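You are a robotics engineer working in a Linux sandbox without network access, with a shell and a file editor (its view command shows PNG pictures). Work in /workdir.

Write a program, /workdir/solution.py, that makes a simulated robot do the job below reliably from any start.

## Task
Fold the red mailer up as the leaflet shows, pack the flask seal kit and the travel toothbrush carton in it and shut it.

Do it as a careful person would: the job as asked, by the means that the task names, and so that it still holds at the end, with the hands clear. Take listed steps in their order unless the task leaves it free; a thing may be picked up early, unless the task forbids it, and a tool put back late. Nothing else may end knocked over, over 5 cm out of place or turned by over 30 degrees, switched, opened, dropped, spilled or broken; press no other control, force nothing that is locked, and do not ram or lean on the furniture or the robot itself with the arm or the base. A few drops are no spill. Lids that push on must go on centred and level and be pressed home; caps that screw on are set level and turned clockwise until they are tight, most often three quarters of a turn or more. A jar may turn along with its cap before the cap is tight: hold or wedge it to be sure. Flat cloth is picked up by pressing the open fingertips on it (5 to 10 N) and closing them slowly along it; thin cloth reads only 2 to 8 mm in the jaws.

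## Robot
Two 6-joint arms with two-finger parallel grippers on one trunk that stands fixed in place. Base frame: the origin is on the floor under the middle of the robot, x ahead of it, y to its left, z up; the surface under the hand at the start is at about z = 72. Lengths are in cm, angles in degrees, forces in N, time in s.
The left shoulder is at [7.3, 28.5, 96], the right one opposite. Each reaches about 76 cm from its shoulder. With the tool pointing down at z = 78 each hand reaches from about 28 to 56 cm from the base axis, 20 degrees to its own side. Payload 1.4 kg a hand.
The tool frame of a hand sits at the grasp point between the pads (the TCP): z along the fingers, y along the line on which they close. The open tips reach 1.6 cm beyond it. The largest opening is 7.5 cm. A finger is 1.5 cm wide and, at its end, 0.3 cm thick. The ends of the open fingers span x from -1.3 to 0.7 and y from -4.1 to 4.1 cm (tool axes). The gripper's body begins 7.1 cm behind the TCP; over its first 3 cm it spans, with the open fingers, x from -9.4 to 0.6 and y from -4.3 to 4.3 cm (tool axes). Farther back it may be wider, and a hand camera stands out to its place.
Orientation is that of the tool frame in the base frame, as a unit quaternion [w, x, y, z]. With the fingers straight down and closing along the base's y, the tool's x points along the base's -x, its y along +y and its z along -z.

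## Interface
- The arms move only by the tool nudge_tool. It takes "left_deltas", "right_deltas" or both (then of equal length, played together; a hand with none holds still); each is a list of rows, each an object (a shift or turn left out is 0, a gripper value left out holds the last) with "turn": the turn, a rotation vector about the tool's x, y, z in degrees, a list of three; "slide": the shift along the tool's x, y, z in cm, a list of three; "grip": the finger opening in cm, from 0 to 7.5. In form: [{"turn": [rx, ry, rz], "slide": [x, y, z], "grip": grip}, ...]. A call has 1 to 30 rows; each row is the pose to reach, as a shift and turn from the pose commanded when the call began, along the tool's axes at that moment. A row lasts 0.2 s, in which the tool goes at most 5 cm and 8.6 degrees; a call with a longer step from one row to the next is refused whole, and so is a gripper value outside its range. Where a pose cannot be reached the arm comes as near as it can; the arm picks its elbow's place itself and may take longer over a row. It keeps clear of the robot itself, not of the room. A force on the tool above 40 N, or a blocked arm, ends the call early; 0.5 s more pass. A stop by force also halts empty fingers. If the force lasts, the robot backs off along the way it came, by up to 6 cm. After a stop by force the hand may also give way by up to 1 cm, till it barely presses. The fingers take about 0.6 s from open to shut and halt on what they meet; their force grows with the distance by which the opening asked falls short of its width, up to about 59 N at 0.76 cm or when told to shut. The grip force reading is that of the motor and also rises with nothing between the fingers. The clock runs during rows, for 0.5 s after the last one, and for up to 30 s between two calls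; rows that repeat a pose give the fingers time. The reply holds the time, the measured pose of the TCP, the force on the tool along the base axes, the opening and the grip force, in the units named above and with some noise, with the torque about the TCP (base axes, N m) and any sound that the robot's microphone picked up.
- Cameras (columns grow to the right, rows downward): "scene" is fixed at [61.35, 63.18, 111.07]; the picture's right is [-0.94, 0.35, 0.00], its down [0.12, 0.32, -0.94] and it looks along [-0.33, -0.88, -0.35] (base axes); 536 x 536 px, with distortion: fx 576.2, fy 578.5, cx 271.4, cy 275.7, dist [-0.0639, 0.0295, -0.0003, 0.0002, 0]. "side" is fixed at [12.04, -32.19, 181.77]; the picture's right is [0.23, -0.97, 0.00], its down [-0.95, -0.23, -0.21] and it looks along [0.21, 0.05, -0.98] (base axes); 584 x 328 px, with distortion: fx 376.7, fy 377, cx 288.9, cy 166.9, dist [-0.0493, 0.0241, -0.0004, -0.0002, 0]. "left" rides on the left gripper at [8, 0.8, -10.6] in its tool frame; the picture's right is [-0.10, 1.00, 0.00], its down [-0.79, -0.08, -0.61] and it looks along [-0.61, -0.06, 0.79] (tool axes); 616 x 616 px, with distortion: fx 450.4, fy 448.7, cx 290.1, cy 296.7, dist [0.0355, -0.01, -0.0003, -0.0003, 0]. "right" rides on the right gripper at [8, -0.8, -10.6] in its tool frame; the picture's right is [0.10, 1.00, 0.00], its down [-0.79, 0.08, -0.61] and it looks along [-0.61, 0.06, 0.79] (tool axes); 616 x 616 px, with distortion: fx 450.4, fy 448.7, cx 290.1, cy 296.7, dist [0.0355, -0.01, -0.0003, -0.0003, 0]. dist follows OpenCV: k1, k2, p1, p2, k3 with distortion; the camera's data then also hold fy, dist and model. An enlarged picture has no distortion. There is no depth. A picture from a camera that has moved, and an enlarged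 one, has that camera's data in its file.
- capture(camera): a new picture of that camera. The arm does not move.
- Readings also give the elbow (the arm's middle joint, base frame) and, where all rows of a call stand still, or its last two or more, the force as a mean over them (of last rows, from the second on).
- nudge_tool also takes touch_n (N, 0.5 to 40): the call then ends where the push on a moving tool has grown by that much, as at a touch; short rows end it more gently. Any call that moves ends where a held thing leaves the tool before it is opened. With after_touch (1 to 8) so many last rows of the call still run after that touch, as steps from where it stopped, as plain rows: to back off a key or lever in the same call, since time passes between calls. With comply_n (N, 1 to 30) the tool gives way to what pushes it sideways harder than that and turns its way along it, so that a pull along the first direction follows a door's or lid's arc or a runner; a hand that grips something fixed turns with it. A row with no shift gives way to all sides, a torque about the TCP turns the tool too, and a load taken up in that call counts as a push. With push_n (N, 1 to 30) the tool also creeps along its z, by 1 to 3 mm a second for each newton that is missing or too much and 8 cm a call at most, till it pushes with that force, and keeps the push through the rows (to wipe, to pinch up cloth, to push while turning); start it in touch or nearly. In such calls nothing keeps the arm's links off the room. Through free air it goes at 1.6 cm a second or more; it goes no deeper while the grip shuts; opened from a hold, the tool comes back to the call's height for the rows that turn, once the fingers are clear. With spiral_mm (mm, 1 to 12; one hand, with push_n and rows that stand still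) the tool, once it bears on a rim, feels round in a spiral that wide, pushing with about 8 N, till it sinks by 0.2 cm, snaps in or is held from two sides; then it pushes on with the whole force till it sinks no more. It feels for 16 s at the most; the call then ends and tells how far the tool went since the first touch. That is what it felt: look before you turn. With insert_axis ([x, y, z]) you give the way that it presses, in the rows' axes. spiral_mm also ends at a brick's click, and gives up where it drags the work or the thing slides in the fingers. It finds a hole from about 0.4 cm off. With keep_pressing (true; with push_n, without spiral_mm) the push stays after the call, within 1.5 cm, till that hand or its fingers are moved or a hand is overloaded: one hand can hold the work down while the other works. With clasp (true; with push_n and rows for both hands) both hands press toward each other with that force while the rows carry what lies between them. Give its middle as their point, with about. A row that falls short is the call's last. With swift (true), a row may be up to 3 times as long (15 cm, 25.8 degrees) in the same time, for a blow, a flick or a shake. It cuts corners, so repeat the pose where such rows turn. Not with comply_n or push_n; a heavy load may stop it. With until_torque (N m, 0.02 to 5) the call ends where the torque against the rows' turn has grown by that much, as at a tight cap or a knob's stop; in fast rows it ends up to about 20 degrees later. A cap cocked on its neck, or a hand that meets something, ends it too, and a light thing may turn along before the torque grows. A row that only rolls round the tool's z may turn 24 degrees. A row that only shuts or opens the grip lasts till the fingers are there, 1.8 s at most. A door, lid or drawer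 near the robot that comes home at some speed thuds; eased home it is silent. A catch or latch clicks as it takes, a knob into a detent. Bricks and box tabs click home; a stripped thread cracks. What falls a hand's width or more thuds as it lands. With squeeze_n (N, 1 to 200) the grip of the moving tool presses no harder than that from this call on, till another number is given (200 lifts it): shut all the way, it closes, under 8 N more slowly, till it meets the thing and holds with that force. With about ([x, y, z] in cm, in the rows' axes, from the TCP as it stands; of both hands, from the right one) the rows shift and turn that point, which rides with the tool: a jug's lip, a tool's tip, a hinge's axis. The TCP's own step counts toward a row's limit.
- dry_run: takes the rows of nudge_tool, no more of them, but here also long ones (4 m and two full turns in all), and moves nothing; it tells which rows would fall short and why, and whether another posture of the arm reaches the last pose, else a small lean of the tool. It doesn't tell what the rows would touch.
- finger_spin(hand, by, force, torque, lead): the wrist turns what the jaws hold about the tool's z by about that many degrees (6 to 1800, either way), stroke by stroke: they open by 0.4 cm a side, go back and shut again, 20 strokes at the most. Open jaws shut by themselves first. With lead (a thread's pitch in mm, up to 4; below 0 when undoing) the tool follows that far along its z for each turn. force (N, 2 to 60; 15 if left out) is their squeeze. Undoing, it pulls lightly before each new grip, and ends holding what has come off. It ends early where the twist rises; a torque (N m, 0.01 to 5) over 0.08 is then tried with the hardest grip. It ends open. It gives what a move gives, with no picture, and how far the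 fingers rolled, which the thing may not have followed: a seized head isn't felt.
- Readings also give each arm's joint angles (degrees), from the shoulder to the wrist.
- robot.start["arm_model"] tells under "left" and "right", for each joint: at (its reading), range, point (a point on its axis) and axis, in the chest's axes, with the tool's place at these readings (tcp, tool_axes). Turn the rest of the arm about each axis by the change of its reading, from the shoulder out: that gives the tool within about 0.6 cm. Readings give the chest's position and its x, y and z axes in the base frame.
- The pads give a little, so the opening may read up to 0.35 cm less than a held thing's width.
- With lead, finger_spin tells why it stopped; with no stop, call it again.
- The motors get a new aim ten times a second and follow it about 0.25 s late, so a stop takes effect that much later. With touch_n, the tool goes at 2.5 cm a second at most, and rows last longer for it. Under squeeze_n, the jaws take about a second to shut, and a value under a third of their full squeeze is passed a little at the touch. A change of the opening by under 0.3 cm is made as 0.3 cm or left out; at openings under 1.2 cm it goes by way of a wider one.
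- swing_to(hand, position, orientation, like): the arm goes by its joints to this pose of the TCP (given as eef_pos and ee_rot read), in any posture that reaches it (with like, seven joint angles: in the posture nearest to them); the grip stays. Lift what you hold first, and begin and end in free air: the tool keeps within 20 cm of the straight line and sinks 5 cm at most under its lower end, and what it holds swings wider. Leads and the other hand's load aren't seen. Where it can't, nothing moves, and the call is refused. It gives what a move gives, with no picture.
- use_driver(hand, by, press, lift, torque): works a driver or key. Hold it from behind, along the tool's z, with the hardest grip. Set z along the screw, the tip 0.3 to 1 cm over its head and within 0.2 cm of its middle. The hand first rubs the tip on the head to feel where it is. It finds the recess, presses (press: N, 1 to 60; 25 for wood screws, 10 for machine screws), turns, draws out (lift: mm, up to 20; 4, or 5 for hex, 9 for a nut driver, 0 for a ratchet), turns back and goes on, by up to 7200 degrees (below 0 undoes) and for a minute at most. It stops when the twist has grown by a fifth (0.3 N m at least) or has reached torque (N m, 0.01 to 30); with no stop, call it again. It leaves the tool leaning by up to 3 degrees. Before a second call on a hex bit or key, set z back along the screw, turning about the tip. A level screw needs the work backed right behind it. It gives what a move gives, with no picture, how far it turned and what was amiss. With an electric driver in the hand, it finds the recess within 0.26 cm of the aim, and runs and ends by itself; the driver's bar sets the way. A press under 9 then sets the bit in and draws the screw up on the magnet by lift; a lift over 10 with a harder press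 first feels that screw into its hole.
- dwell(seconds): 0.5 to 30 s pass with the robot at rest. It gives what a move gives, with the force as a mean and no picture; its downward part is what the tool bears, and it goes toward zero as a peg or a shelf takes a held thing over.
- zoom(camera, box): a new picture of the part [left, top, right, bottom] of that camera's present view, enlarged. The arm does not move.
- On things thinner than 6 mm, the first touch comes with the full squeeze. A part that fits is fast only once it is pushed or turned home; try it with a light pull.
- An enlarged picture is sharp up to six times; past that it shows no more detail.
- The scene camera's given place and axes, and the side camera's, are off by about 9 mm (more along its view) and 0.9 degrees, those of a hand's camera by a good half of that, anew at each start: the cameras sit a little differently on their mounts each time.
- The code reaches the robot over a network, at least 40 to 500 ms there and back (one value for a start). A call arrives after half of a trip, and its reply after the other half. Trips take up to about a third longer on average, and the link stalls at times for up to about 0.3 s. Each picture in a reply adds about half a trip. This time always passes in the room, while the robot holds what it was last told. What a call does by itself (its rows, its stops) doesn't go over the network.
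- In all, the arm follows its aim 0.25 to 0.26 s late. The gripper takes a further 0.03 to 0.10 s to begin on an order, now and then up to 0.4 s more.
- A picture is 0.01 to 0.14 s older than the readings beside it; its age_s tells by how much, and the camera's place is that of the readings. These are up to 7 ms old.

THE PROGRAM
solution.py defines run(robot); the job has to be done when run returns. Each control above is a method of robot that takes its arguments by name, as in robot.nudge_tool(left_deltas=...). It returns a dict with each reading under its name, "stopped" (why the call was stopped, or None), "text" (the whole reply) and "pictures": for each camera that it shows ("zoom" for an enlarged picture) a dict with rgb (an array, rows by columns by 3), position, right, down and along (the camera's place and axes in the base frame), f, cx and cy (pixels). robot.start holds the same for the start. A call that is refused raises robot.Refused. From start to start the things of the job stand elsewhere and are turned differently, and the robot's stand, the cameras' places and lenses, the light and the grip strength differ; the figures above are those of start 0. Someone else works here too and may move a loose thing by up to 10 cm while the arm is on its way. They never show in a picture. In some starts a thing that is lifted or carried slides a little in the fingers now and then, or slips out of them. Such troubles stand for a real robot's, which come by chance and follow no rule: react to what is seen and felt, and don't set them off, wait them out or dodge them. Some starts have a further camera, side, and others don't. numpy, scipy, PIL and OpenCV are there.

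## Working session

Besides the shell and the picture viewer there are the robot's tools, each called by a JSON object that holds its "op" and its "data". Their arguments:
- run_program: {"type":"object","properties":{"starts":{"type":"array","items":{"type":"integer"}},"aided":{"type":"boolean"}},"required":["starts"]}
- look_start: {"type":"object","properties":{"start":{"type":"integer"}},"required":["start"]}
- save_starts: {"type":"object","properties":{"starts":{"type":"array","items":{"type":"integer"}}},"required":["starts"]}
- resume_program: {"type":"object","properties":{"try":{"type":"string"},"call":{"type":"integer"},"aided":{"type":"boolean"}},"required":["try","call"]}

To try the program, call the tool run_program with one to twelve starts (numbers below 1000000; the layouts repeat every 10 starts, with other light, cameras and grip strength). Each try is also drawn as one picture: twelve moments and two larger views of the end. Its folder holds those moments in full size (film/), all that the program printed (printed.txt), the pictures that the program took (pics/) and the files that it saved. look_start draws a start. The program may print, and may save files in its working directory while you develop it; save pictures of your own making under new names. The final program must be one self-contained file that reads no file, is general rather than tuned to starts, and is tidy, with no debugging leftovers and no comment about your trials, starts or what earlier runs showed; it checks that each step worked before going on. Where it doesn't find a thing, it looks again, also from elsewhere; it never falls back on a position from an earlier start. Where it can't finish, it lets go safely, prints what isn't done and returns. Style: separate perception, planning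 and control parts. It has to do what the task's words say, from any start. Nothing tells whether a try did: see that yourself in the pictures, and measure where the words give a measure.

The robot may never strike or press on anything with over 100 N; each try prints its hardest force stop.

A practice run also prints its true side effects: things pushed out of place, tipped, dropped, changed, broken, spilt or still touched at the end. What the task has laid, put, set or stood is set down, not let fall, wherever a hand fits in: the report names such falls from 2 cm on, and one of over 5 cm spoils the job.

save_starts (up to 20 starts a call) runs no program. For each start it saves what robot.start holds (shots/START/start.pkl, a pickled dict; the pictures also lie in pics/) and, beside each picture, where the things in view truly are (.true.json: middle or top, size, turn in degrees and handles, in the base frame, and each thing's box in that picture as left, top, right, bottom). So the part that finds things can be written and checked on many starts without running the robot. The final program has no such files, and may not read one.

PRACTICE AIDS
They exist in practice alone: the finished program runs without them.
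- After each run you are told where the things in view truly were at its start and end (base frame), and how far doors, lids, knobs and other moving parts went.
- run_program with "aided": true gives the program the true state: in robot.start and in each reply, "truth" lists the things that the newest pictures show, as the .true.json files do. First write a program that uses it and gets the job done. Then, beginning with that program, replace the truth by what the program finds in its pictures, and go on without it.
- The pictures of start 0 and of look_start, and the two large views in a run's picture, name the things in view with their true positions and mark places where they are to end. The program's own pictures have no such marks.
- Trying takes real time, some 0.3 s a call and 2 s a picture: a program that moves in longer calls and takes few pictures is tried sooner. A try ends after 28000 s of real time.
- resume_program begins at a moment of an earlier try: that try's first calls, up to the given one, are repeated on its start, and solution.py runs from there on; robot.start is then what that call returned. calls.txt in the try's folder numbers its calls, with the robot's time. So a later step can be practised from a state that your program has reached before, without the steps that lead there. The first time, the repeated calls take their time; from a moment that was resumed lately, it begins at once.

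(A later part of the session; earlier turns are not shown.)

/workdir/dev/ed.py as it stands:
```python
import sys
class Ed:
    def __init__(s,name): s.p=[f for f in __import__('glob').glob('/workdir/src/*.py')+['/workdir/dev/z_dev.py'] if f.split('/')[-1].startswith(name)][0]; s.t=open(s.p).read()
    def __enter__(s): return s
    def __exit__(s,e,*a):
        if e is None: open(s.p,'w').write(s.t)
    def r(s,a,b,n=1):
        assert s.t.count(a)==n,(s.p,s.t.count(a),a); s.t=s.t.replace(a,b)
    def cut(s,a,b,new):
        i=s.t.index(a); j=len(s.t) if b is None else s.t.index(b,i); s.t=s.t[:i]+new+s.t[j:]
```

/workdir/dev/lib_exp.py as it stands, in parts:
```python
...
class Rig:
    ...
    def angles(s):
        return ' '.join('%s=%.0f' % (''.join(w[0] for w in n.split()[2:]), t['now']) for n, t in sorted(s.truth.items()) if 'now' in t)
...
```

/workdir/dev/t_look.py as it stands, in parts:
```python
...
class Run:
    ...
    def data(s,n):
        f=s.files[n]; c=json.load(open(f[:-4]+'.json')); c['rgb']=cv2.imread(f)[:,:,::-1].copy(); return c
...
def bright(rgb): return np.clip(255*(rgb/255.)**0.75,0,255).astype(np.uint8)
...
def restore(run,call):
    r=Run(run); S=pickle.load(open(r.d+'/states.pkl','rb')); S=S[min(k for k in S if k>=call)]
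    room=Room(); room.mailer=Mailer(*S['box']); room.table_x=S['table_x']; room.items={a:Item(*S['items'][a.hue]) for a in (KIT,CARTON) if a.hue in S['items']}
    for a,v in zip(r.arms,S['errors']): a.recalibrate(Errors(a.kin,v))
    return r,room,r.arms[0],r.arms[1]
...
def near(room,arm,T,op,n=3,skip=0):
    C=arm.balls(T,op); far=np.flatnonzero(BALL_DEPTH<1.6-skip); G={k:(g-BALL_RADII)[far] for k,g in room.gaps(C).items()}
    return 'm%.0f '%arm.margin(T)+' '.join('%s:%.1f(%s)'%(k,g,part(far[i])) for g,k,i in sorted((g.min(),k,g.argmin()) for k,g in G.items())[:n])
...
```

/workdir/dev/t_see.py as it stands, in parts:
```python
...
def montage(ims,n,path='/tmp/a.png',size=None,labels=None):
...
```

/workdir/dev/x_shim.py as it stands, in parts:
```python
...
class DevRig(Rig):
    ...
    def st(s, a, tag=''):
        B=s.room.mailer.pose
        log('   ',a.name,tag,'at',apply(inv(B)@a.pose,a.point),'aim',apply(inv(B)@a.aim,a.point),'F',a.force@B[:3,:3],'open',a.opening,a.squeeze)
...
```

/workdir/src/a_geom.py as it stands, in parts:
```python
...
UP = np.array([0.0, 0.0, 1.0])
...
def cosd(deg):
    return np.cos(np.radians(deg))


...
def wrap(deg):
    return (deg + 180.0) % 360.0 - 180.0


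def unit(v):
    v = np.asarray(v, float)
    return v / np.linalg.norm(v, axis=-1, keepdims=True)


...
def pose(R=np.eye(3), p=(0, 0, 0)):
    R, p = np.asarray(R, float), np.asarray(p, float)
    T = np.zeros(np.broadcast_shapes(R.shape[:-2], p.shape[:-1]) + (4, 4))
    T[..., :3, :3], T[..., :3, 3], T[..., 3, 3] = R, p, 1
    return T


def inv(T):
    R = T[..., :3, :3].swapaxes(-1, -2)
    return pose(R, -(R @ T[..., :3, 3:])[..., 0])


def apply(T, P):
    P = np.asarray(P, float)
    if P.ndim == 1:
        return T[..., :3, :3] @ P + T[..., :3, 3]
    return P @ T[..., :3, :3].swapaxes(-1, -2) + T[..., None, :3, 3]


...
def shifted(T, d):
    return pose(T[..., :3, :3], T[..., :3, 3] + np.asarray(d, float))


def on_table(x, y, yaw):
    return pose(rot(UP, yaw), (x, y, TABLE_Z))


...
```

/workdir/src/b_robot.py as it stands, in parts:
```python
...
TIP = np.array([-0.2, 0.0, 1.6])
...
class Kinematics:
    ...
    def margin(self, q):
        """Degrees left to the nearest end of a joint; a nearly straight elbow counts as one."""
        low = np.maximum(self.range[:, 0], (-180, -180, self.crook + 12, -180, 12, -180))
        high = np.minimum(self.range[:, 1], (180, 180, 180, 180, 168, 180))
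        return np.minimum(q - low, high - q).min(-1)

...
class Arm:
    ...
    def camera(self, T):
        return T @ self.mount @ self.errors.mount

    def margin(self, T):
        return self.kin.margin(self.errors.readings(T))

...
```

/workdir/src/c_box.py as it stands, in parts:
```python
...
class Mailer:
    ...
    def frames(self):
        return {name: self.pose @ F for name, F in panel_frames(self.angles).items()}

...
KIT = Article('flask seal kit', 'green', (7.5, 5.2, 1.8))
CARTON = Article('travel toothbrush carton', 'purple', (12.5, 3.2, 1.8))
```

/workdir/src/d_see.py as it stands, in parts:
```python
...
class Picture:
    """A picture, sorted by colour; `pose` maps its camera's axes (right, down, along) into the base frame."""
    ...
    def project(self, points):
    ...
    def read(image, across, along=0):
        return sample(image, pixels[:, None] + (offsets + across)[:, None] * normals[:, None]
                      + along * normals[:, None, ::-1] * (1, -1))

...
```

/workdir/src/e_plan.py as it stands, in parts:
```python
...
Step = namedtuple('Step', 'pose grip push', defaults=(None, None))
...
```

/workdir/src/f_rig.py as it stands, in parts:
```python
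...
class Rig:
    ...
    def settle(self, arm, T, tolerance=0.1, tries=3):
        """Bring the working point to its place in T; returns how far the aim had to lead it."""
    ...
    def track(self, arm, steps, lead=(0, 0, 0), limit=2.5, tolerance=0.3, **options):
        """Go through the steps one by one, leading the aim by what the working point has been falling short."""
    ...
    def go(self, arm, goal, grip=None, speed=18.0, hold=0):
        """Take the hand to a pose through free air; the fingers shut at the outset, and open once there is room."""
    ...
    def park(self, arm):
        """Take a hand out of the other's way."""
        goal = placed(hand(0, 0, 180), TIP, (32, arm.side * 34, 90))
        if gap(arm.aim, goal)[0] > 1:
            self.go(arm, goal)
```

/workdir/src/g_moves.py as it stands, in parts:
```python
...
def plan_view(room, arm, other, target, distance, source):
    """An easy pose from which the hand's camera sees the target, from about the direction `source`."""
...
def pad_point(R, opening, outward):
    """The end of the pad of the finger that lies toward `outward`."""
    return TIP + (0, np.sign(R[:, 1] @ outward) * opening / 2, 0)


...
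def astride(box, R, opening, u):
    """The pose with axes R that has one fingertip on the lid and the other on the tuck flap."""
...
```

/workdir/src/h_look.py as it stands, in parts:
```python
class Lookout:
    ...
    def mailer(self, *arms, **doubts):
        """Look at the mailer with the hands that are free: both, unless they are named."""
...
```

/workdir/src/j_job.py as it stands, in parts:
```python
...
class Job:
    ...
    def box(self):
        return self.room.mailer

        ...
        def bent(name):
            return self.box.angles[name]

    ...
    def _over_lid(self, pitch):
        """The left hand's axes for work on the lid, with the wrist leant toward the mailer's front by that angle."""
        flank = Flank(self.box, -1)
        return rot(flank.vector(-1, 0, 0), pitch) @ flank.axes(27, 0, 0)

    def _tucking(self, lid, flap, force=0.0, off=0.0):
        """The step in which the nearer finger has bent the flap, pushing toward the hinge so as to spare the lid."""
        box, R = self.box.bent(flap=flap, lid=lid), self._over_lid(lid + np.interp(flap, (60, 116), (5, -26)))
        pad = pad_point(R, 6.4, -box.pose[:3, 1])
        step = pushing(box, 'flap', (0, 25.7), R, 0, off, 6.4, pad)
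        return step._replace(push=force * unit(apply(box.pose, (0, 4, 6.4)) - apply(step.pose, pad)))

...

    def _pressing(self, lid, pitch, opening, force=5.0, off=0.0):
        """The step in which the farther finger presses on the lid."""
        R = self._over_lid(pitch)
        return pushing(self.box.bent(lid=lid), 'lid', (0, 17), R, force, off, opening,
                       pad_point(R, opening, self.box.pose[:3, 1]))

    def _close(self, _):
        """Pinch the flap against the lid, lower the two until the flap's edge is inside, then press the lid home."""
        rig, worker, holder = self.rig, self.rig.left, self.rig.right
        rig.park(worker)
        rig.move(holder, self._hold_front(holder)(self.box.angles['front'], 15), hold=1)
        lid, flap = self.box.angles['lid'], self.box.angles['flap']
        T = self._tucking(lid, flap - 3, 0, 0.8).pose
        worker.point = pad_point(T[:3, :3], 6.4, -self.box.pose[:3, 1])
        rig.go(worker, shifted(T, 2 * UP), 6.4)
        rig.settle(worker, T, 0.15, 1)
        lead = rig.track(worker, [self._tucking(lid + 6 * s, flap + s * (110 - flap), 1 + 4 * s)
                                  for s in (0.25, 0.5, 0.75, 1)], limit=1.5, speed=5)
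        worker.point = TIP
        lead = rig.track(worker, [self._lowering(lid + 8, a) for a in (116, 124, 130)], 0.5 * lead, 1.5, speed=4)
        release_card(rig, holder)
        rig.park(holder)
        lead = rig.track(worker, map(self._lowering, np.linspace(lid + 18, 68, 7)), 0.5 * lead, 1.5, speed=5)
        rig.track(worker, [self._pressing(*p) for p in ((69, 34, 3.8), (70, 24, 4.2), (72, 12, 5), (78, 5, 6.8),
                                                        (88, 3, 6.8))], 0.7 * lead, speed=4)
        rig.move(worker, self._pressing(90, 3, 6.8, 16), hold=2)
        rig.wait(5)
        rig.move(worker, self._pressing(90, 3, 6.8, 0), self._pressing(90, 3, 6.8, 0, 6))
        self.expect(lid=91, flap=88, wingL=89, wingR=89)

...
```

{"op": "resume_program", "data": {"try": "073_start4", "call": 596, "aided": true}}

```text
start 4: the program ran to its end; ended at 1547 s after 145 calls; force stops 0; side effects: none; picture: runs/077_start4/film.png
truly, at the start (base frame, cm): red mailer middle [45.6, 6.1, 72.1], turned -102.0 degrees; flask seal kit middle [56.2, 40.2, 72.9], turned -168.0 degrees; red mailer inside top [46.0, 6.0, 72.3], turned -102.0 degrees; travel toothbrush carton middle [52.6, -21.5, 72.9], turned -156.0 degrees; red mailer right inner wall middle [41.3, -13.3, 72.1], turned to -0.0 degrees (shut 90.0, open 0.0); red mailer right wall top middle [42.0, -10.0, 72.1], turned to -0.0 degrees (shut 90.0, open 0.0); red mailer left inner wall middle [49.9, 25.5, 72.1], turned to -0.0 degrees (shut 90.0, open 0.0)
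truly, at the end (base frame, cm): red mailer middle [36.3, -1.0, 72.1], turned -69.0 degrees; flask seal kit middle [36.6, -0.4, 73.2], turned -159.0 degrees; red mailer inside top [36.7, -0.9, 72.3], turned -69.0 degrees; travel toothbrush carton middle [38.9, -2.7, 74.9], turned -85.0 degrees; red mailer left lid wing middle [34.7, 7.8, 82.6], turned to 87.2 degrees (shut 90.0, open 0.0); red mailer right lid wing middle [41.0, -8.8, 82.6], turned to 84.4 degrees (shut 90.0, open 0.0); red mailer tuck flap middle [35.9, -1.2, 87.6], turned to 80.2 degrees (shut 90.0, open 0.0); red mailer right wall top middle [39.7, -9.9, 78.5], turned to 85.0 degrees (shut 90.0, open 0.0); red mailer left wall top middle [32.9, 7.9, 78.5], turned to 85.4 degrees (shut 90.0, open 0.0); red mailer lid middle [39.9, 0.3, 83.2], turned to 17.7 degrees (shut 90.0, open 0.0); red mailer right front ear middle [37.0, -10.9, 75.2], turned to 89.4 degrees (shut 90.0, open 0.0); red mailer right inner wall middle [39.6, -9.6, 75.4], turned to 94.4 degrees (shut 90.0, open 0.0); red mailer right outer wall middle [39.8, -10.2, 75.3], turned to 89.6 degrees (shut 90.0, open 0.0); red mailer left inner wall middle [33.1, 7.5, 75.4], turned to 93.9 degrees (shut 90.0, open 0.0); red mailer left outer wall middle [32.8, 8.2, 75.3], turned to 89.6 degrees (shut 90.0, open 0.0); red mailer front wall middle [31.5, -2.8, 75.3], turned to 90.0 degrees (shut 90.0, open 0.0)
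truly, parts that move: red mailer right inner wall turns from 90 (shut) to 0 (open) degrees: -0 at the start, -0 to 94.4 on the way, 94.4 at the end; red mailer right wall top turns from 90 (shut) to 0 (open) degrees: -0 at the start, -0 to 85 on the way, 85 at the end; red mailer left inner wall turns from 90 (shut) to 0 (open) degrees: -0 at the start, -0 to 93.9 on the way, 93.9 at the end; red mailer right lid wing turns from 90 (shut) to 0 (open) degrees: 84.2 at the start, 84.2 to 87.9 on the way, 84.4 at the end; red mailer tuck flap turns from 90 (shut) to 0 (open) degrees: 39.4 at the start, 39.4 to 145.8 on the way, 80.2 at the end; red mailer left lid wing turns from 90 (shut) to 0 (open) degrees: 87.2 at the start, 87.1 to 87.9 on the way, 87.2 at the end; red mailer left wall top turns from 90 (shut) to 0 (open) degrees: 85.5 at the start, 85.4 to 85.5 on the way, 85.4 at the end; red mailer lid turns from 90 (shut) to 0 (open) degrees: -1.3 at the start, -30.4 to 42 on the way, 17.7 at the end
```

```bash
cd /workdir; dev/lw 77
```

```text
--- 077_start4
== _bend_flap [] 0 call 596 t 0
!! arms gap 1.48 _bend_flap
#623  box 41.3 0.0 -90 err(-0.1 0.1 0)  lid=-11/-12 flap=65/66 tR=93/85 iR=87/94 tL=93/86 iL=87/94
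== _turn [Station(place=(40.5 -1 -62) slack=(1.5 2.5 5.0))] 0 call 623 t 1416.3
#637  box 40.5 -0.7 -62 err(-0.2 0.2 0)  tR=93/85 iR=87/94 tL=93/86 iL=87/94
== _close [] 0 call 637 t 1452.5
640 r at [4.5 -5.2 3.7] aim [4.6 -5.2 3.8] F [1 3 -1] o 3.76
641 r at [4.5 -5.2 3.6] aim [4.6 -5.2 3.8] F [0 -2 1] o 0.25  true (0.1 -0.2 -0)  back=90 beR=89 front=90 feR=90 iL=94 iR=94 lid=-12 oL=90 oR=90 tL=86
644 r at [4.5 -5.4 3.3] aim [4.6 -5.2 3.8] F [1 1 12] o 0.25  true (0.1 -0.2 -0)  
647 l at [0.0 4.6 19.7] aim [-0.0 4.6 19.8] F [1 0 0] o 6.37
648 l at [0.0 3.3 17.9] aim [-0.0 3.1 18.3] F [8 5 2] o 6.38  true (0.1 -0.2 -0)  flap=88 wL=87
650 l at [-0.1 3.1 18.0] aim [-0.0 2.9 18.5] F [-1 0 -1] o 6.37  true (0.1 -0.2 -0)  flap=85 lid=-10
652 l at [-0.1 2.8 17.3] aim [0.1 2.2 17.8] F [-2 -2 2] o 6.38  true (0.1 -0.2 -0)  flap=94 lid=-8
654 l at [-0.0 2.6 17.2] aim [0.1 2.0 17.9] F [-1 0 1] o 6.38  true (0.1 -0.2 -0)  
656 l at [-0.0 2.1 16.5] aim [0.1 1.5 17.0] F [6 6 2] o 6.38  true (0.1 -0.2 -0)  flap=104 lid=-5
658 l at [-0.0 1.9 15.1] aim [0.2 1.2 16.0] F [0 -1 2] o 6.38  true (0.1 -0.2 -0)  flap=120
660 l at [0.0 1.9 15.3] aim [0.2 1.1 16.2] F [-1 -2 2] o 6.38  true (0.1 -0.2 -0)  
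662 l at [0.1 4.1 13.7] aim [0.1 3.5 14.0] F [-1 0 2] o 4.52  true (0.1 -0.2 -0)  flap=123 lid=-7
664 l at [-0.0 3.7 13.3] aim [0.0 3.5 13.8] F [-4 -4 1] o 4.06  true (0.1 -0.2 -0)  flap=130 lid=-3
666 l at [-0.1 3.9 13.3] aim [0.0 3.8 13.8] F [-1 -3 2] o 4.06  true (0.1 -0.2 -0)  
668 l at [-0.1 3.9 13.2] aim [0.1 4.0 13.7] F [1 1 2] o 3.48  true (0.1 -0.2 -0)  flap=137
670 r at [4.4 -5.3 3.6] aim [4.6 -5.2 3.8] F [1 1 0] o 0.25  true (0.1 -0.2 -0)  
672 r at [4.5 -5.3 3.6] aim [4.6 -5.2 3.8] F [0 0 1] o 3.55  true (0.1 -0.2 -0)  
674 r at [7.7 -5.3 7.9] aim [7.5 -5.2 7.9] F [0 -1 -2] o 3.55  true (0.1 -0.2 -0)  
677 l at [-0.2 3.3 12.7] aim [0.1 3.0 13.2] F [-3 0 1] o 3.47  true (0.1 -0.2 -0)  flap=141 lid=-1
679 l at [-0.1 3.0 12.7] aim [0.2 2.8 13.4] F [-1 0 1] o 3.47  true (0.2 -0.4 -0)  
681 l at [-0.1 2.0 12.4] aim [0.3 1.7 13.0] F [1 1 2] o 3.47  true (0.3 -0.7 -1)  lid=5
683 l at [-0.1 1.0 12.0] aim [0.3 0.6 12.4] F [2 2 1] o 3.48  true (0.3 -0.8 -1)  lid=13
685 l at [0.0 0.4 11.5] aim [0.4 -0.4 11.4] F [2 2 3] o 3.48  true (0.4 -1.1 -1)  flap=145 lid=17
687 l at [0.1 0.4 11.3] aim [0.4 -0.7 11.0] F [0 1 4] o 3.48  true (0.5 -1.5 -0)  lid=13
689 l at [0.0 -0.1 10.8] aim [0.3 -1.0 10.8] F [-5 1 5] o 3.48  true (0.5 -2.2 1)  
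691 l at [0.1 -1.1 10.0] aim [0.3 -1.6 9.9] F [0 2 2] o 3.48  true (0.4 -3.1 -0)  lid=19
693 l at [0.1 -0.9 9.9] aim [0.2 -1.3 9.8] F [4 0 3] o 3.48  true (0.5 -3.1 -0)  
695 l at [0.2 -1.3 8.9] aim [0.2 -1.7 8.8] F [0 1 4] o 3.48  true (0.5 -3.2 -0)  lid=29 wR=86
697 l at [0.3 -1.6 8.1] aim [0.0 -1.9 7.5] F [0 0 5] o 3.5  true (0.5 -3.2 -0)  lid=40 wR=88
699 l at [0.3 -1.6 8.1] aim [-0.2 -1.9 7.2] F [0 0 7] o 3.51  true (0.5 -3.2 -0)  
701 l at [0.3 -1.5 8.0] aim [-0.3 -1.9 6.9] F [1 0 8] o 3.52  true (0.4 -3.2 -1)  
703 l at [0.1 -1.4 8.3] aim [-0.4 -1.7 7.0] F [0 0 7] o 3.69  true (0.3 -3.3 -1)  flap=142 lid=33
705 l at [0.1 -1.4 8.3] aim [-0.5 -1.7 6.5] F [-2 -2 13] o 3.69  true (0.3 -3.3 -1)  
707 l at [0.2 -1.4 8.2] aim [-0.6 -1.7 6.1] F [-1 -2 13] o 3.69  true (0.3 -3.3 -1)  
709 l at [0.2 -0.9 8.5] aim [-0.7 -2.2 5.8] F [-2 -1 12] o 4.26  true (0.4 -3.2 -2) tilt4 flap=134 lid=31
711 l at [0.2 -1.2 8.4] aim [-0.7 -2.7 5.5] F [0 -1 14] o 4.29  true (0.4 -3.2 -2) tilt3 
713 l at [0.2 -1.4 8.5] aim [-0.7 -2.8 5.6] F [1 -1 13] o 4.29  true (0.4 -3.2 -2)  lid=29 wR=86
715 l at [0.3 -1.2 9.0] aim [-0.7 -3.5 5.8] F [-2 0 14] o 5.1  true (0.4 -3.2 -2) tilt3 flap=119 lid=22
717 l at [0.4 -1.5 9.0] aim [-0.7 -3.7 6.0] F [-2 0 14] o 5.1  true (0.4 -3.2 -2) tilt1 lid=20
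719 l at [0.4 -1.7 9.0] aim [-0.7 -3.8 6.0] F [-2 1 12] o 5.1  true (0.4 -3.2 -2)  
721 l at [0.5 -1.6 9.0] aim [-0.7 -4.9 5.7] F [-3 -1 16] o 6.83  true (0.4 -3.2 -2) tilt7 flap=107 lid=22
723 l at [0.6 -1.7 9.1] aim [-0.6 -5.2 5.9] F [-3 2 13] o 6.83  true (0.4 -3.2 -2) tilt7 
725 l at [0.6 -1.7 9.1] aim [-0.6 -5.3 6.0] F [-3 3 12] o 6.83  true (0.4 -3.2 -2) tilt6 
727 l at [0.7 -1.1 9.0] aim [-0.6 -5.5 5.3] F [-5 1 18] o 6.84  true (0.3 -3.0 -2) tilt12 lid=26
729 l at [0.7 -1.1 9.0] aim [-0.5 -5.6 5.3] F [-5 1 17] o 6.84  true (0.3 -3.0 -2) tilt12 
731 l at [0.7 -1.1 9.0] aim [-0.5 -5.6 5.3] F [-5 2 16] o 6.84  true (0.4 -3.1 -2) tilt12 flap=103
733 l at [0.3 0.5 8.3] aim [-0.0 -3.7 6.7] F [0 2 19] o 6.83  true (0.4 -2.7 -2) tilt24 back=88 flap=98 lid=42 wR=88
736 l at [-0.2 -3.2 12.6] aim [-0.0 -3.7 12.7] F [0 0 -2] o 6.8  true (-0.5 -4.2 -5) tilt1 flap=81 lid=15 wR=84
#741  box 37.0 -1.3 -70 err(-0.1 0.1 0)  lid=17/18 flap=80/80 tR=93/85 iR=87/94 tL=93/85 iL=87/94
== _close [] 1 call 741 t 1546.9
DONE call 741 t 1546.9
```

```bash
cd /workdir; cat > /tmp/e1.py <<'E'
exec(open('dev/ed.py').read())
with Ed('j') as e:
    e.cut("    def _tucking(self, lid","    def _pressing(",'''    def _riding(self, lid, flap, opening, force):
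        """The step in which the fingertips bear on the lid and on its flap, either side of their crease."""
        R = self._over_lid(max(lid + flap / 2 - 90, -15))
        return Step(astride(self.box.bent(flap=flap, lid=lid), R, opening, 0), opening, -force * UP)

''')
    e.cut("    def _close(self, _):","        rig.track(worker, [self._pressing(*p)",'''    def _close(self, _):
        """Pinch the flap against the lid, lower the two until the flap's edge is inside, then press the lid home."""
        rig, worker = self.rig, self.rig.left
        lid, flap, worker.point = self.box.angles['lid'], self.box.angles['flap'], TIP
        rig.park(rig.right)
        T = self._riding(lid, flap, 1.9, 0).pose
        rig.go(worker, shifted(T, 3 * UP), 1.9)
        rig.settle(worker, shifted(T, 0.6 * UP), 0.15, 1)
        way = [(0, flap + 7, 2.0, 2), (12, flap + 12, 2.2, 3), (24, flap + 12, 2.6, 3), (36, flap + 8, 3.0, 3),
               (47, flap + 2, 3.0, 3), (47, flap - 4, 5.2, 3), (47, flap - 3, 7.4, 3.5)]
        way += [(a, b, 8.7 * cosd(b / 2), 3.5) for a, b in ((47, 85), (47, 103), (47, 119), (57, 119), (68, 119))]
        lead = rig.track(worker, [self._riding(*p) for p in way], limit=1.2, speed=5)
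''')
    e.r("((69, 34, 3.8), (70, 24, 4.2), (72, 12, 5), (78, 5, 6.8),\n                                                        (88, 3, 6.8))","((70, 24, 4.8), (72, 12, 5.4), (78, 5, 6.8), (88, 3, 6.8))")
    e.r("""(0, 17), R, force, off, opening,
                       pad_point(R, opening, self.box.pose[:3, 1]))""","""(0, 17), R, force, off, opening,
                       pad_point(R, opening, self.box.pose[:3, 1]))._replace(push=-force * UP)""")
    e.r("opening, force=5.0, off=0.0):\n        \"\"\"The step in which the farther","opening, force=4.0, off=0.0):\n        \"\"\"The step in which the farther")
E
python3 /tmp/e1.py; cat > /tmp/c3.py <<'E'
exec(open('/workdir/dev/t_look.py').read())
r,room,L,R=restore('77.4',637)
class J(Job):
    def __init__(s): s.room=room
j=J(); b0=room.mailer; B=inv(b0.pose); flap=65
def show(tag,st,lid,flap):
    room.mailer=b0.bent(lid=lid,flap=flap); F=room.mailer.frames(); Rm=st.pose[:3,:3]
    n=apply(inv(F['flap'])@st.pose,pad_point(Rm,st.grip,-b0.pose[:3,1])); f=apply(inv(F['lid'])@st.pose,pad_point(Rm,st.grip,b0.pose[:3,1]))
    print(tag,lid,flap,np.round(apply(B@st.pose,TIP),1),'o%.1f'%st.grip,'near r%.1f far r%.1f'%(n[1]-21.3,21.3-f[1]),near(room,L,st.pose,st.grip,3,1.0)); room.mailer=b0
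way = [(-11,flap,1.9,0),(0, flap + 7, 2.0, 2), (12, flap + 12, 2.2, 3), (24, flap + 12, 2.6, 3), (36, flap + 8, 3.0, 3),(47, flap + 2, 3.0, 3), (47, flap - 4, 5.2, 3), (47, flap - 3, 7.4, 3.5)]
way += [(a, b, 8.7 * cosd(b / 2), 3.5) for a, b in ((47, 85), (47, 103), (47, 119), (57, 119), (68, 119))]
for p in way: show('ride',j._riding(*p),p[0],p[1])
for p in ((70, 24, 4.8), (72, 12, 5.4), (78, 5, 6.8),(88, 3, 6.8)): show('press',j._pressing(*p),p[0],180-p[0]-3)
E
python3 /tmp/c3.py
```

```text
ride -11 65 [ 0.   6.5 17.4] o1.9 near r2.1 far r-1.1 m21 flap:0.8(f1) lid:1.8(f1) wingL:7.1(f4)
ride 0 72 [-0.   4.4 17. ] o2.0 near r2.0 far r-0.4 m26 flap:0.9(f1) lid:1.1(f1) wingL:6.3(f5)
ride 12 77 [ 0.   2.4 16.1] o2.2 near r1.9 far r0.3 m31 lid:0.6(f1) flap:0.6(f1) wingL:5.3(cam)
ride 24 77 [-0.   0.5 15. ] o2.6 near r1.9 far r0.9 m36 lid:0.6(f1) flap:0.8(f1) wingL:4.9(cam)
ride 36 73 [-0.  -0.9 13.7] o3.0 near r1.8 far r1.5 m41 lid:0.7(f1) flap:0.8(f1) wingL:5.7(cam)
ride 47 67 [-0.  -2.1 12.5] o3.0 near r1.6 far r1.6 m48 lid:0.8(f1) flap:0.8(f1) wingL:5.6(palm)
ride 47 61 [-0.  -2.3 12. ] o5.2 near r2.9 far r2.8 m48 lid:0.8(f1) flap:0.8(f1) wingL:5.6(palm)
ride 47 62 [-0.  -2.4 11.3] o7.4 near r4.2 far r4.1 m49 lid:0.8(f1) flap:0.8(f1) wingL:5.1(palm)
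ride 47 85 [-0.  -2.  10.6] o6.4 near r4.2 far r4.1 m57 lid:0.7(f1) flap:0.7(f1) wingL:4.6(cam)
ride 47 103 [-0.  -1.5 10.2] o5.4 near r4.1 far r4.1 m63 lid:0.6(f1) flap:0.6(f1) wingL:3.7(cam)
ride 47 119 [-0. -1. 10.] o4.4 near r4.0 far r4.0 m68 lid:0.5(f1) flap:0.5(f1) wingL:3.1(cam)
ride 57 119 [-0.  -1.5  8.8] o4.4 near r4.0 far r4.0 m60 lid:0.5(f1) flap:0.5(f1) front:2.1(f1)
ride 68 119 [ 0.  -1.9  7.5] o4.4 near r4.0 far r4.0 m48 front:0.5(f1) lid:0.5(f1) flap:0.5(f1)
press 70 107 [-0.  -2.1  7.7] o4.8 near r3.2 far r4.3 m62 flap:0.3(f1) lid:0.7(f1) front:0.8(f1)
press 72 105 [-0.  -2.6  7.9] o5.4 near r2.2 far r4.3 m70 lid:0.8(f1) flap:1.1(f1) front:1.6(f1)
press 78 99 [-0.  -3.5  7.7] o6.8 near r1.3 far r4.3 m67 lid:0.9(f1) flap:2.4(f1) front:2.4(f1)
press 88 89 [-0.  -3.7  6.9] o6.8 near r0.3 far r4.3 m67 lid:0.9(f1) front:2.2(f1) flap:2.5(f1)
```

```bash
cd /workdir; dev/mk "RESUME=('077_start4',637,7); LAST=9; VERBOSE=('_close',); SPY='scene'; ACTIONS=1"
```

```text
(no output)
```

{"op": "resume_program", "data": {"try": "077_start4", "call": 637, "aided": true}}

```text
start 4: the program ran to its end; ended at 1531 s after 81 calls; force stops 0; side effects: none; picture: runs/078_start4/film.png
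truly, at the start (base frame, cm): red mailer middle [45.6, 6.1, 72.1], turned -102.0 degrees; flask seal kit middle [56.2, 40.2, 72.9], turned -168.0 degrees; red mailer inside top [46.0, 6.0, 72.3], turned -102.0 degrees; travel toothbrush carton middle [52.6, -21.5, 72.9], turned -156.0 degrees; red mailer right inner wall middle [41.3, -13.3, 72.1], turned to -0.0 degrees (shut 90.0, open 0.0); red mailer right wall top middle [42.0, -10.0, 72.1], turned to -0.0 degrees (shut 90.0, open 0.0); red mailer left inner wall middle [49.9, 25.5, 72.1], turned to -0.0 degrees (shut 90.0, open 0.0)
truly, at the end (base frame, cm): red mailer middle [40.2, -0.3, 72.1], turned -61.0 degrees; flask seal kit middle [40.0, 0.0, 73.2], turned -152.0 degrees; red mailer inside top [40.6, -0.1, 72.3], turned -61.0 degrees; travel toothbrush carton middle [40.0, -2.4, 75.0], turned -63.0 degrees; red mailer left wall top middle [35.6, 8.0, 78.5], turned to 85.4 degrees (shut 90.0, open 0.0); red mailer right front ear middle [42.3, -10.1, 75.2], turned to 89.4 degrees (shut 90.0, open 0.0); red mailer left outer wall middle [35.5, 8.3, 75.3], turned to 89.6 degrees (shut 90.0, open 0.0); red mailer right wall top middle [44.8, -8.7, 78.5], turned to 84.1 degrees (shut 90.0, open 0.0); red mailer left inner wall middle [35.8, 7.7, 75.4], turned to 93.9 degrees (shut 90.0, open 0.0); red mailer left lid wing middle [36.1, 7.4, 75.9], turned to 89.1 degrees (shut 90.0, open 0.0); red mailer right outer wall middle [45.0, -9.0, 75.3], turned to 89.6 degrees (shut 90.0, open 0.0); red mailer right inner wall middle [44.6, -8.3, 75.5], turned to 95.2 degrees (shut 90.0, open 0.0); red mailer right lid wing middle [44.6, -7.9, 75.9], turned to 89.1 degrees (shut 90.0, open 0.0); red mailer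 front wall middle [35.7, -2.8, 75.3], turned to 89.2 degrees (shut 90.0, open 0.0); red mailer tuck flap middle [35.9, -2.7, 75.2], turned to 88.1 degrees (shut 90.0, open 0.0); red mailer lid middle [40.2, -0.3, 78.2], turned to 91.5 degrees (shut 90.0, open 0.0)
truly, parts that move: red mailer right inner wall turns from 90 (shut) to 0 (open) degrees: -0 at the start, -0 to 95.2 on the way, 95.2 at the end; red mailer right wall top turns from 90 (shut) to 0 (open) degrees: -0 at the start, -0 to 85 on the way, 84.1 at the end; red mailer left inner wall turns from 90 (shut) to 0 (open) degrees: -0 at the start, -0 to 93.9 on the way, 93.9 at the end; red mailer right lid wing turns from 90 (shut) to 0 (open) degrees: 84.2 at the start, 84.2 to 89.1 on the way, 89.1 at the end; red mailer tuck flap turns from 90 (shut) to 0 (open) degrees: 39.4 at the start, 39.4 to 119.5 on the way, 88.1 at the end; red mailer left lid wing turns from 90 (shut) to 0 (open) degrees: 87.2 at the start, 87.2 to 89.1 on the way, 89.1 at the end; red mailer left wall top turns from 90 (shut) to 0 (open) degrees: 85.5 at the start, 85.4 to 85.5 on the way, 85.4 at the end; red mailer lid turns from 90 (shut) to 0 (open) degrees: -1.3 at the start, -30.4 to 91.5 on the way, 91.5 at the end
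```

```bash
cd /workdir; dev/lw 78
```

```text
--- 078_start4
== _close [] 0 call 637 t 0
642 l at [-0.1 6.7 18.2] aim [-0.0 6.6 18.0] F [-1 -1 -1] o 1.92
643 l at [0.1 6.7 17.9] aim [0.1 6.6 17.8] F [7 8 2] o 1.92
644 l at [0.0 4.8 17.2] aim [-0.0 4.4 17.0] F [8 6 4] o 1.92  true (0.2 -0.2 -0)  back=91 beR=90 flap=84 front=90 iL=94 iR=94 lid=-6 oL=90 tL=86 tR=85
646 l at [0.0 4.7 17.2] aim [-0.0 4.1 16.8] F [2 3 4] o 1.92  true (0.2 -0.2 -0)  
648 l at [0.0 4.6 17.2] aim [-0.0 3.9 16.6] F [1 4 4] o 1.92  true (0.2 -0.2 -0)  
650 l at [0.1 2.0 16.2] aim [-0.1 1.8 15.6] F [-4 -1 3] o 2.25  true (0.2 -0.2 -0)  flap=92 feL=90 lid=10
652 l at [-0.0 2.2 16.2] aim [-0.1 2.0 15.6] F [-1 -1 5] o 2.26  true (0.2 -0.2 -0)  
654 l at [0.0 0.6 15.1] aim [-0.1 0.3 14.5] F [1 2 5] o 2.59  true (0.2 -0.2 -0)  flap=98 lid=20
656 l at [0.1 -0.9 13.8] aim [-0.1 -1.2 13.1] F [0 1 6] o 3.02  true (0.2 -0.2 -0)  flap=95 lid=32 wR=87
658 l at [0.1 -2.4 12.4] aim [-0.2 -2.4 11.8] F [4 1 5] o 3.02  true (0.2 -0.2 -0)  flap=86 lid=48
660 l at [0.1 -2.2 12.4] aim [-0.3 -2.2 11.9] F [2 0 2] o 3.02  true (0.2 -0.2 -0)  
662 l at [-0.0 -2.1 11.9] aim [-0.3 -2.3 11.5] F [0 0 2] o 5.23  true (0.2 -0.2 -0)  flap=77 lid=46
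664 l at [-0.1 -2.1 11.0] aim [-0.3 -2.5 10.9] F [-2 -2 2] o 7.44  true (0.2 -0.2 -0)  
666 l at [-0.1 -2.3 11.0] aim [-0.2 -2.7 11.1] F [-1 0 2] o 7.44  true (0.2 -0.2 -0)  
668 l at [-0.2 -2.4 11.1] aim [-0.1 -2.8 11.3] F [1 3 2] o 7.44  true (0.1 -0.2 -0)  
670 l at [-0.2 -2.4 10.3] aim [-0.0 -2.4 10.7] F [4 2 3] o 6.44  true (0.0 -0.5 -0)  flap=93 lid=49
672 l at [-0.2 -2.3 10.3] aim [0.1 -2.1 10.9] F [-2 -2 2] o 6.44  true (0.0 -0.5 -0)  
674 l at [-0.2 -2.2 10.4] aim [0.3 -1.9 11.1] F [-2 -2 2] o 6.45  true (0.0 -0.5 -0)  
676 l at [-0.0 -1.8 10.4] aim [0.4 -1.3 10.8] F [0 0 2] o 5.41  true (0.2 -0.1 -0)  flap=107 lid=47
678 l at [0.0 -1.6 10.3] aim [0.4 -1.1 10.7] F [-1 -1 4] o 5.41  true (0.2 -0.1 -0)  
680 l at [0.1 -1.2 10.0] aim [0.4 -0.6 10.4] F [2 1 3] o 4.45  true (0.3 0.3 -0)  flap=120 lid=51
682 l at [0.1 -1.5 8.8] aim [0.3 -1.0 9.3] F [0 0 4] o 4.45  true (0.4 0.4 -0)  lid=60 wR=88
684 l at [0.2 -1.8 7.6] aim [0.2 -1.3 8.0] F [-3 -1 5] o 4.42  true (0.4 0.5 -0)  lid=70
686 l at [0.2 -1.8 7.9] aim [0.1 -1.7 7.9] F [2 -2 2] o 4.62  true (0.3 0.6 -0)  flap=111
688 l at [0.1 -1.8 7.9] aim [-0.0 -1.9 7.7] F [2 -2 3] o 4.62  true (0.3 0.6 -0)  
690 l at [0.2 -2.0 7.8] aim [-0.1 -2.1 7.6] F [0 1 3] o 4.63  true (0.3 0.6 -0)  
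692 l at [0.0 -2.2 7.7] aim [-0.2 -2.7 7.7] F [0 0 2] o 5.43  true (0.4 0.7 -0)  flap=101 lid=75
694 l at [-0.0 -2.5 7.7] aim [-0.3 -3.0 7.9] F [2 2 1] o 5.43  true (0.3 0.6 -0)  
696 l at [-0.4 -3.0 7.7] aim [-0.3 -4.0 7.7] F [-2 0 3] o 6.85  true (0.3 0.6 -0)  feR=89 lid=77
698 l at [-0.3 -3.1 7.7] aim [0.0 -4.3 7.8] F [-1 2 4] o 6.85  true (0.2 0.5 -0)  
700 l at [-0.3 -3.2 7.6] aim [0.3 -4.7 7.8] F [-4 1 4] o 6.85  true (0.4 0.4 -0)  
702 l at [0.1 -3.4 7.7] aim [0.5 -5.0 7.0] F [-5 1 9] o 6.85  true (0.7 0.2 -0)  
704 l at [0.1 -3.5 7.6] aim [0.4 -5.2 6.5] F [-4 0 12] o 6.85  true (0.7 0.2 -0)  
706 l at [0.1 -3.4 7.5] aim [0.4 -5.4 6.0] F [-5 1 13] o 6.85  true (0.7 0.2 -0)  flap=100
708 l at [-0.3 -3.1 7.4] aim [-0.0 -3.7 6.7] F [-2 -4 18] o 6.83  true (0.7 0.2 -0)  
711 l at [-0.1 -3.4 12.6] aim [-0.0 -3.7 12.7] F [-4 -3 -1] o 6.83  true (0.2 0.2 -0)  flap=88 lid=92 wL=89
#716  box 40.9 -0.6 -61 err(-0.1 0.2 0)  lid=131/92 flap=44/88 tR=93/84 iR=87/95 tL=93/85 iL=87/94
DONE call 718 t 1530.8
```

```bash
cd /workdir; cat > /tmp/v1.py <<'E'
exec(open('/workdir/dev/t_look.py').read())
r=Run('78.4'); ims=[];lab=[]
for n in (685,697,707,709,712):
    d=r.data(n); p=Picture(d,r.arms,'scene'); c=p.project(np.array([40.,0,79])).astype(int)
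    ims.append(bright(d['rgb'])[c[1]-80:c[1]+70,c[0]-90:c[0]+90]); lab.append(n)
for n in (714,716):
    ims.append(bright(r.data(n)['rgb'])); lab.append(n)
montage(ims,4,size=(430,380),labels=lab)
E
python3 /tmp/v1.py
```

```text
(no output)
```

View /tmp/a.png

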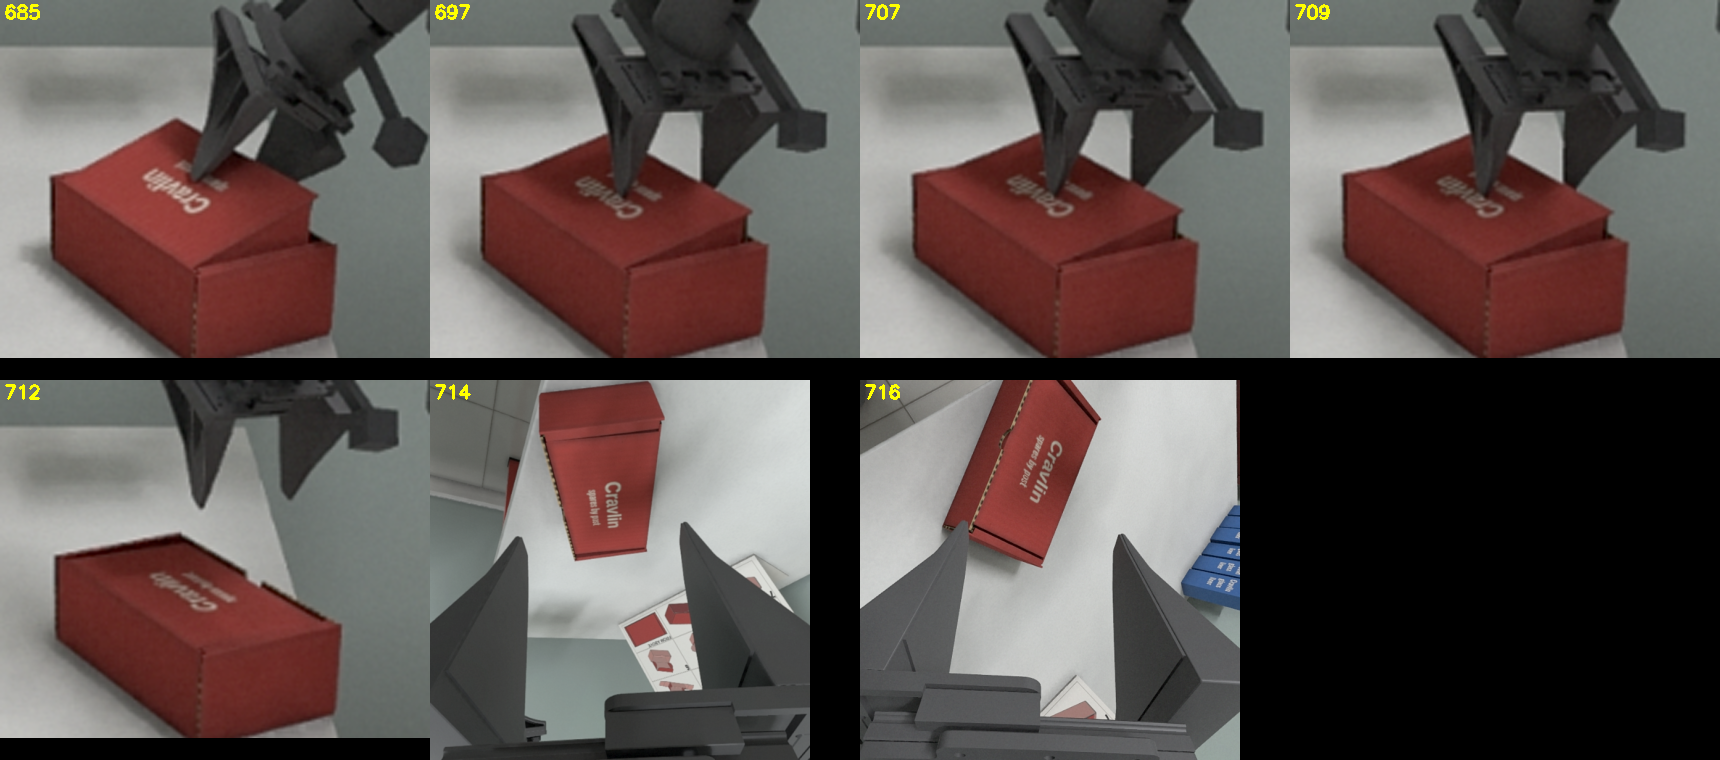

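```bash
cd /workdir; ls runs/078_start4 runs/078_start4/pics | head -20; cat > /tmp/v2.py <<'E'
exec(open('/workdir/dev/t_look.py').read())
for run in ('73.4','77.4','78.4'):
  r=Run(run)
  for l in r.looks[-8:]:
    seen={}
    for p in l['pictures']: seen.update(p['truth'])
    m=seen.get('red mailer')
    if not m: continue
    B=inv(on_table(*m['centre'][:2],m['yaw']))
    print(run,l['pictures'][-1]['n'],[(k[:5],np.round(apply(B,t['centre']),2).tolist(),round(wrap(t['yaw']-m['yaw'])),t.get('tilt')) for k,t in seen.items() if k in(KIT.name,CARTON.name)])
E
python3 /tmp/v2.py
```

```text
runs/078_start4:
calls.txt
film
film.png
log.txt
looks.pkl
pics
printed.txt
solution.py
start.pkl
states.pkl

runs/078_start4/pics:
702_right.json
702_right.png
710_scene.json
710_scene.png
712_scene.json
712_scene.png
714_scene.json
73.4 499 [('flask', [0.0, 0.2, 1.2], -90, 0), ('trave', [-0.11, -0.7, 3.0], 1, 0)]
73.4 529 [('flask', [-0.1, 0.2, 1.2], -90, 0), ('trave', [-0.11, -0.7, 3.0], 1, 0)]
73.4 557 [('flask', [-0.1, 0.1, 1.2], -90, 0), ('trave', [-0.11, -0.8, 3.0], 0, 0)]
73.4 561 [('flask', [-0.1, 0.1, 1.2], -90, 0), ('trave', [-0.11, -0.8, 3.0], 0, 0)]
73.4 596 [('flask', [-0.1, 0.2, 1.2], -90, 0), ('trave', [-0.11, -0.7, 3.0], 0, 0)]
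73.4 684 [('flask', [-0.07, 1.04, 1.2], -92, 0), ('trave', [-0.15, 0.24, 3.0], -1, 0)]
73.4 743 [('flask', [-0.04, 0.81, 1.2], -91, 0), ('trave', [-0.09, 0.11, 3.0], 0, 0)]
73.4 845 [('flask', [-0.02, 0.6, 1.2], -91, 0), ('trave', [-0.1, -0.0, 3.0], 0, 0)]
77.4 623 [('flask', [-0.1, 0.2, 1.2], -90, 0), ('trave', [-0.11, -0.7, 3.0], 0, 0)]
77.4 637 [('flask', [-0.26, 0.15, 1.2], -90, 0), ('trave', [2.52, -0.82, 3.0], -7, 3)]
77.4 741 [('flask', [-0.45, 0.5, 1.2], -90, 0), ('trave', [2.52, 1.82, 2.9], -16, 16)]
78.4 716 [('flask', [-0.36, -0.03, 1.2], -91, 0), ('trave', [1.74, -1.19, 3.0], -2, 0)]
```

```bash
cd /workdir; grep -n "wall_grasp\|grip_card" src/*.py; sed -n '/def _over_lid/,$p' src/j_job.py; cat > /tmp/c4.py <<'E'
exec(open('/workdir/dev/t_look.py').read())
r,room,L,R=restore('77.4',637)
room.mailer=room.mailer.bent(lid=91,flap=88); t=apply(room.mailer.pose,(0,0,5))
for src in ((-0.4,0.55,0.8),(-0.3,0.85,0.45),(-0.1,0.85,0.45),(0.2,0.85,0.5)):
  for a in (L,R):
    T=plan_view(room,a,R if a is L else L,t,37,unit(src)*(1,a.side,1)); c=a.camera(T)[:3,3]; print(src,a.name,np.round(unit(c-t),2),np.round(apply(inv(room.mailer.pose),c)),round(a.margin(T)))
E
python3 /tmp/c4.py
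```

```text
src/g_moves.py:244:def wall_grasp(box, u, lean, camera):
src/g_moves.py:269:        grasp = wall_grasp(box, u, lean, camera)
src/i_skills.py:21:def grip_card(rig, arm, T, squeeze):
src/j_job.py:156:        grip_card(rig, arm, poses[0] @ grasp, 14)
src/j_job.py:248:        grip_card(self.rig, holder, box.pose @ wall_grasp(box, -4.6 * holder.side, -35 * holder.side,
src/j_job.py:418:        grip_card(rig, worker, box.pose @ face_grasp(box, 'flap', (-3, 23.6), -40, 180), 40)
    def _over_lid(self, pitch):
        """The left hand's axes for work on the lid, with the wrist leant toward the mailer's front by that angle."""
        flank = Flank(self.box, -1)
        return rot(flank.vector(-1, 0, 0), pitch) @ flank.axes(27, 0, 0)

    def _riding(self, lid, flap, opening, force):
        """The step in which the fingertips bear on the lid and on its flap, either side of their crease."""
        R = self._over_lid(max(lid + flap / 2 - 90, -15))
        return Step(astride(self.box.bent(flap=flap, lid=lid), R, opening, 0), opening, -force * UP)

    def _pressing(self, lid, pitch, opening, force=4.0, off=0.0):
        """The step in which the farther finger presses on the lid."""
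        R = self._over_lid(pitch)
        return pushing(self.box.bent(lid=lid), 'lid', (0, 17), R, force, off, opening,
                       pad_point(R, opening, self.box.pose[:3, 1]))._replace(push=-force * UP)

    def _close(self, _):
        """Pinch the flap against the lid, lower the two until the flap's edge is inside, then press the lid home."""
        rig, worker = self.rig, self.rig.left
        lid, flap, worker.point = self.box.angles['lid'], self.box.angles['flap'], TIP
        rig.park(rig.right)
        T = self._riding(lid, flap, 1.9, 0).pose
        rig.go(worker, shifted(T, 3 * UP), 1.9)
        rig.settle(worker, shifted(T, 0.6 * UP), 0.15, 1)
        way = [(0, flap + 7, 2.0, 2), (12, flap + 12, 2.2, 3), (24, flap + 12, 2.6, 3), (36, flap + 8, 3.0, 3),
               (47, flap + 2, 3.0, 3), (47, flap - 4, 5.2, 3), (47, flap - 3, 7.4, 3.5)]
        way += [(a, b, 8.7 * cosd(b / 2), 3.5) for a, b in ((47, 85), (47, 103), (47, 119), (57, 119), (68, 119))]
        lead = rig.track(worker, [self._riding(*p) for p in way], limit=1.2, speed=5)
        rig.track(worker, [self._pressing(*p) for p in ((70, 24, 4.8), (72, 12, 5.4), (78, 5, 6.8), (88, 3, 6.8))], 0.7 * lead, speed=4)
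        rig.move(worker, self._pressing(90, 3, 6.8, 16), hold=2)
        rig.wait(5)
        rig.move(worker, self._pressing(90, 3, 6.8, 0), self._pressing(90, 3, 6.8, 0, 6))
        self.expect(lid=91, flap=88, wingL=89, wingR=89)

    def shut(self):
        self.bring_to(SLANTED)
        self.until(lambda: self.box.angles['lid'] > 85, self._close, lid=15, flap=15)
        for arm in self.rig.arms:
            self.rig.park(arm)


def run(robot):
    job = Job(robot)
    steps = job.steps()
    for i, (_, step) in enumerate(steps):
        try:
            step()
        except Trouble as trouble:
            back_off(job.rig)
            print('Stopped because %s. Not done: %s.' % (trouble, ', '.join(name for name, _ in steps[i:])))
            return
    print('The mailer is folded, packed and shut.')
(-0.4, 0.55, 0.8) left [-0.4   0.53  0.75] [-23.  -3.  32.] 30
(-0.4, 0.55, 0.8) right [-0.39 -0.53  0.75] [ 10. -22.  32.] 37
(-0.3, 0.85, 0.45) left [-0.35  0.81  0.46] [-32.   3.  22.] 19
(-0.3, 0.85, 0.45) right [-0.35 -0.81  0.46] [ 20. -26.  22.] 20
(-0.1, 0.85, 0.45) left [-0.17  0.88  0.44] [-31.   9.  21.] 28
(-0.1, 0.85, 0.45) right [-0.17 -0.88  0.44] [ 25. -21.  21.] 33
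(0.2, 0.85, 0.5) left [0.   0.91 0.41] [-29.  16.  20.] 28
(0.2, 0.85, 0.5) right [ 0.01 -0.91  0.41] [ 30. -16.  20.] 30
```

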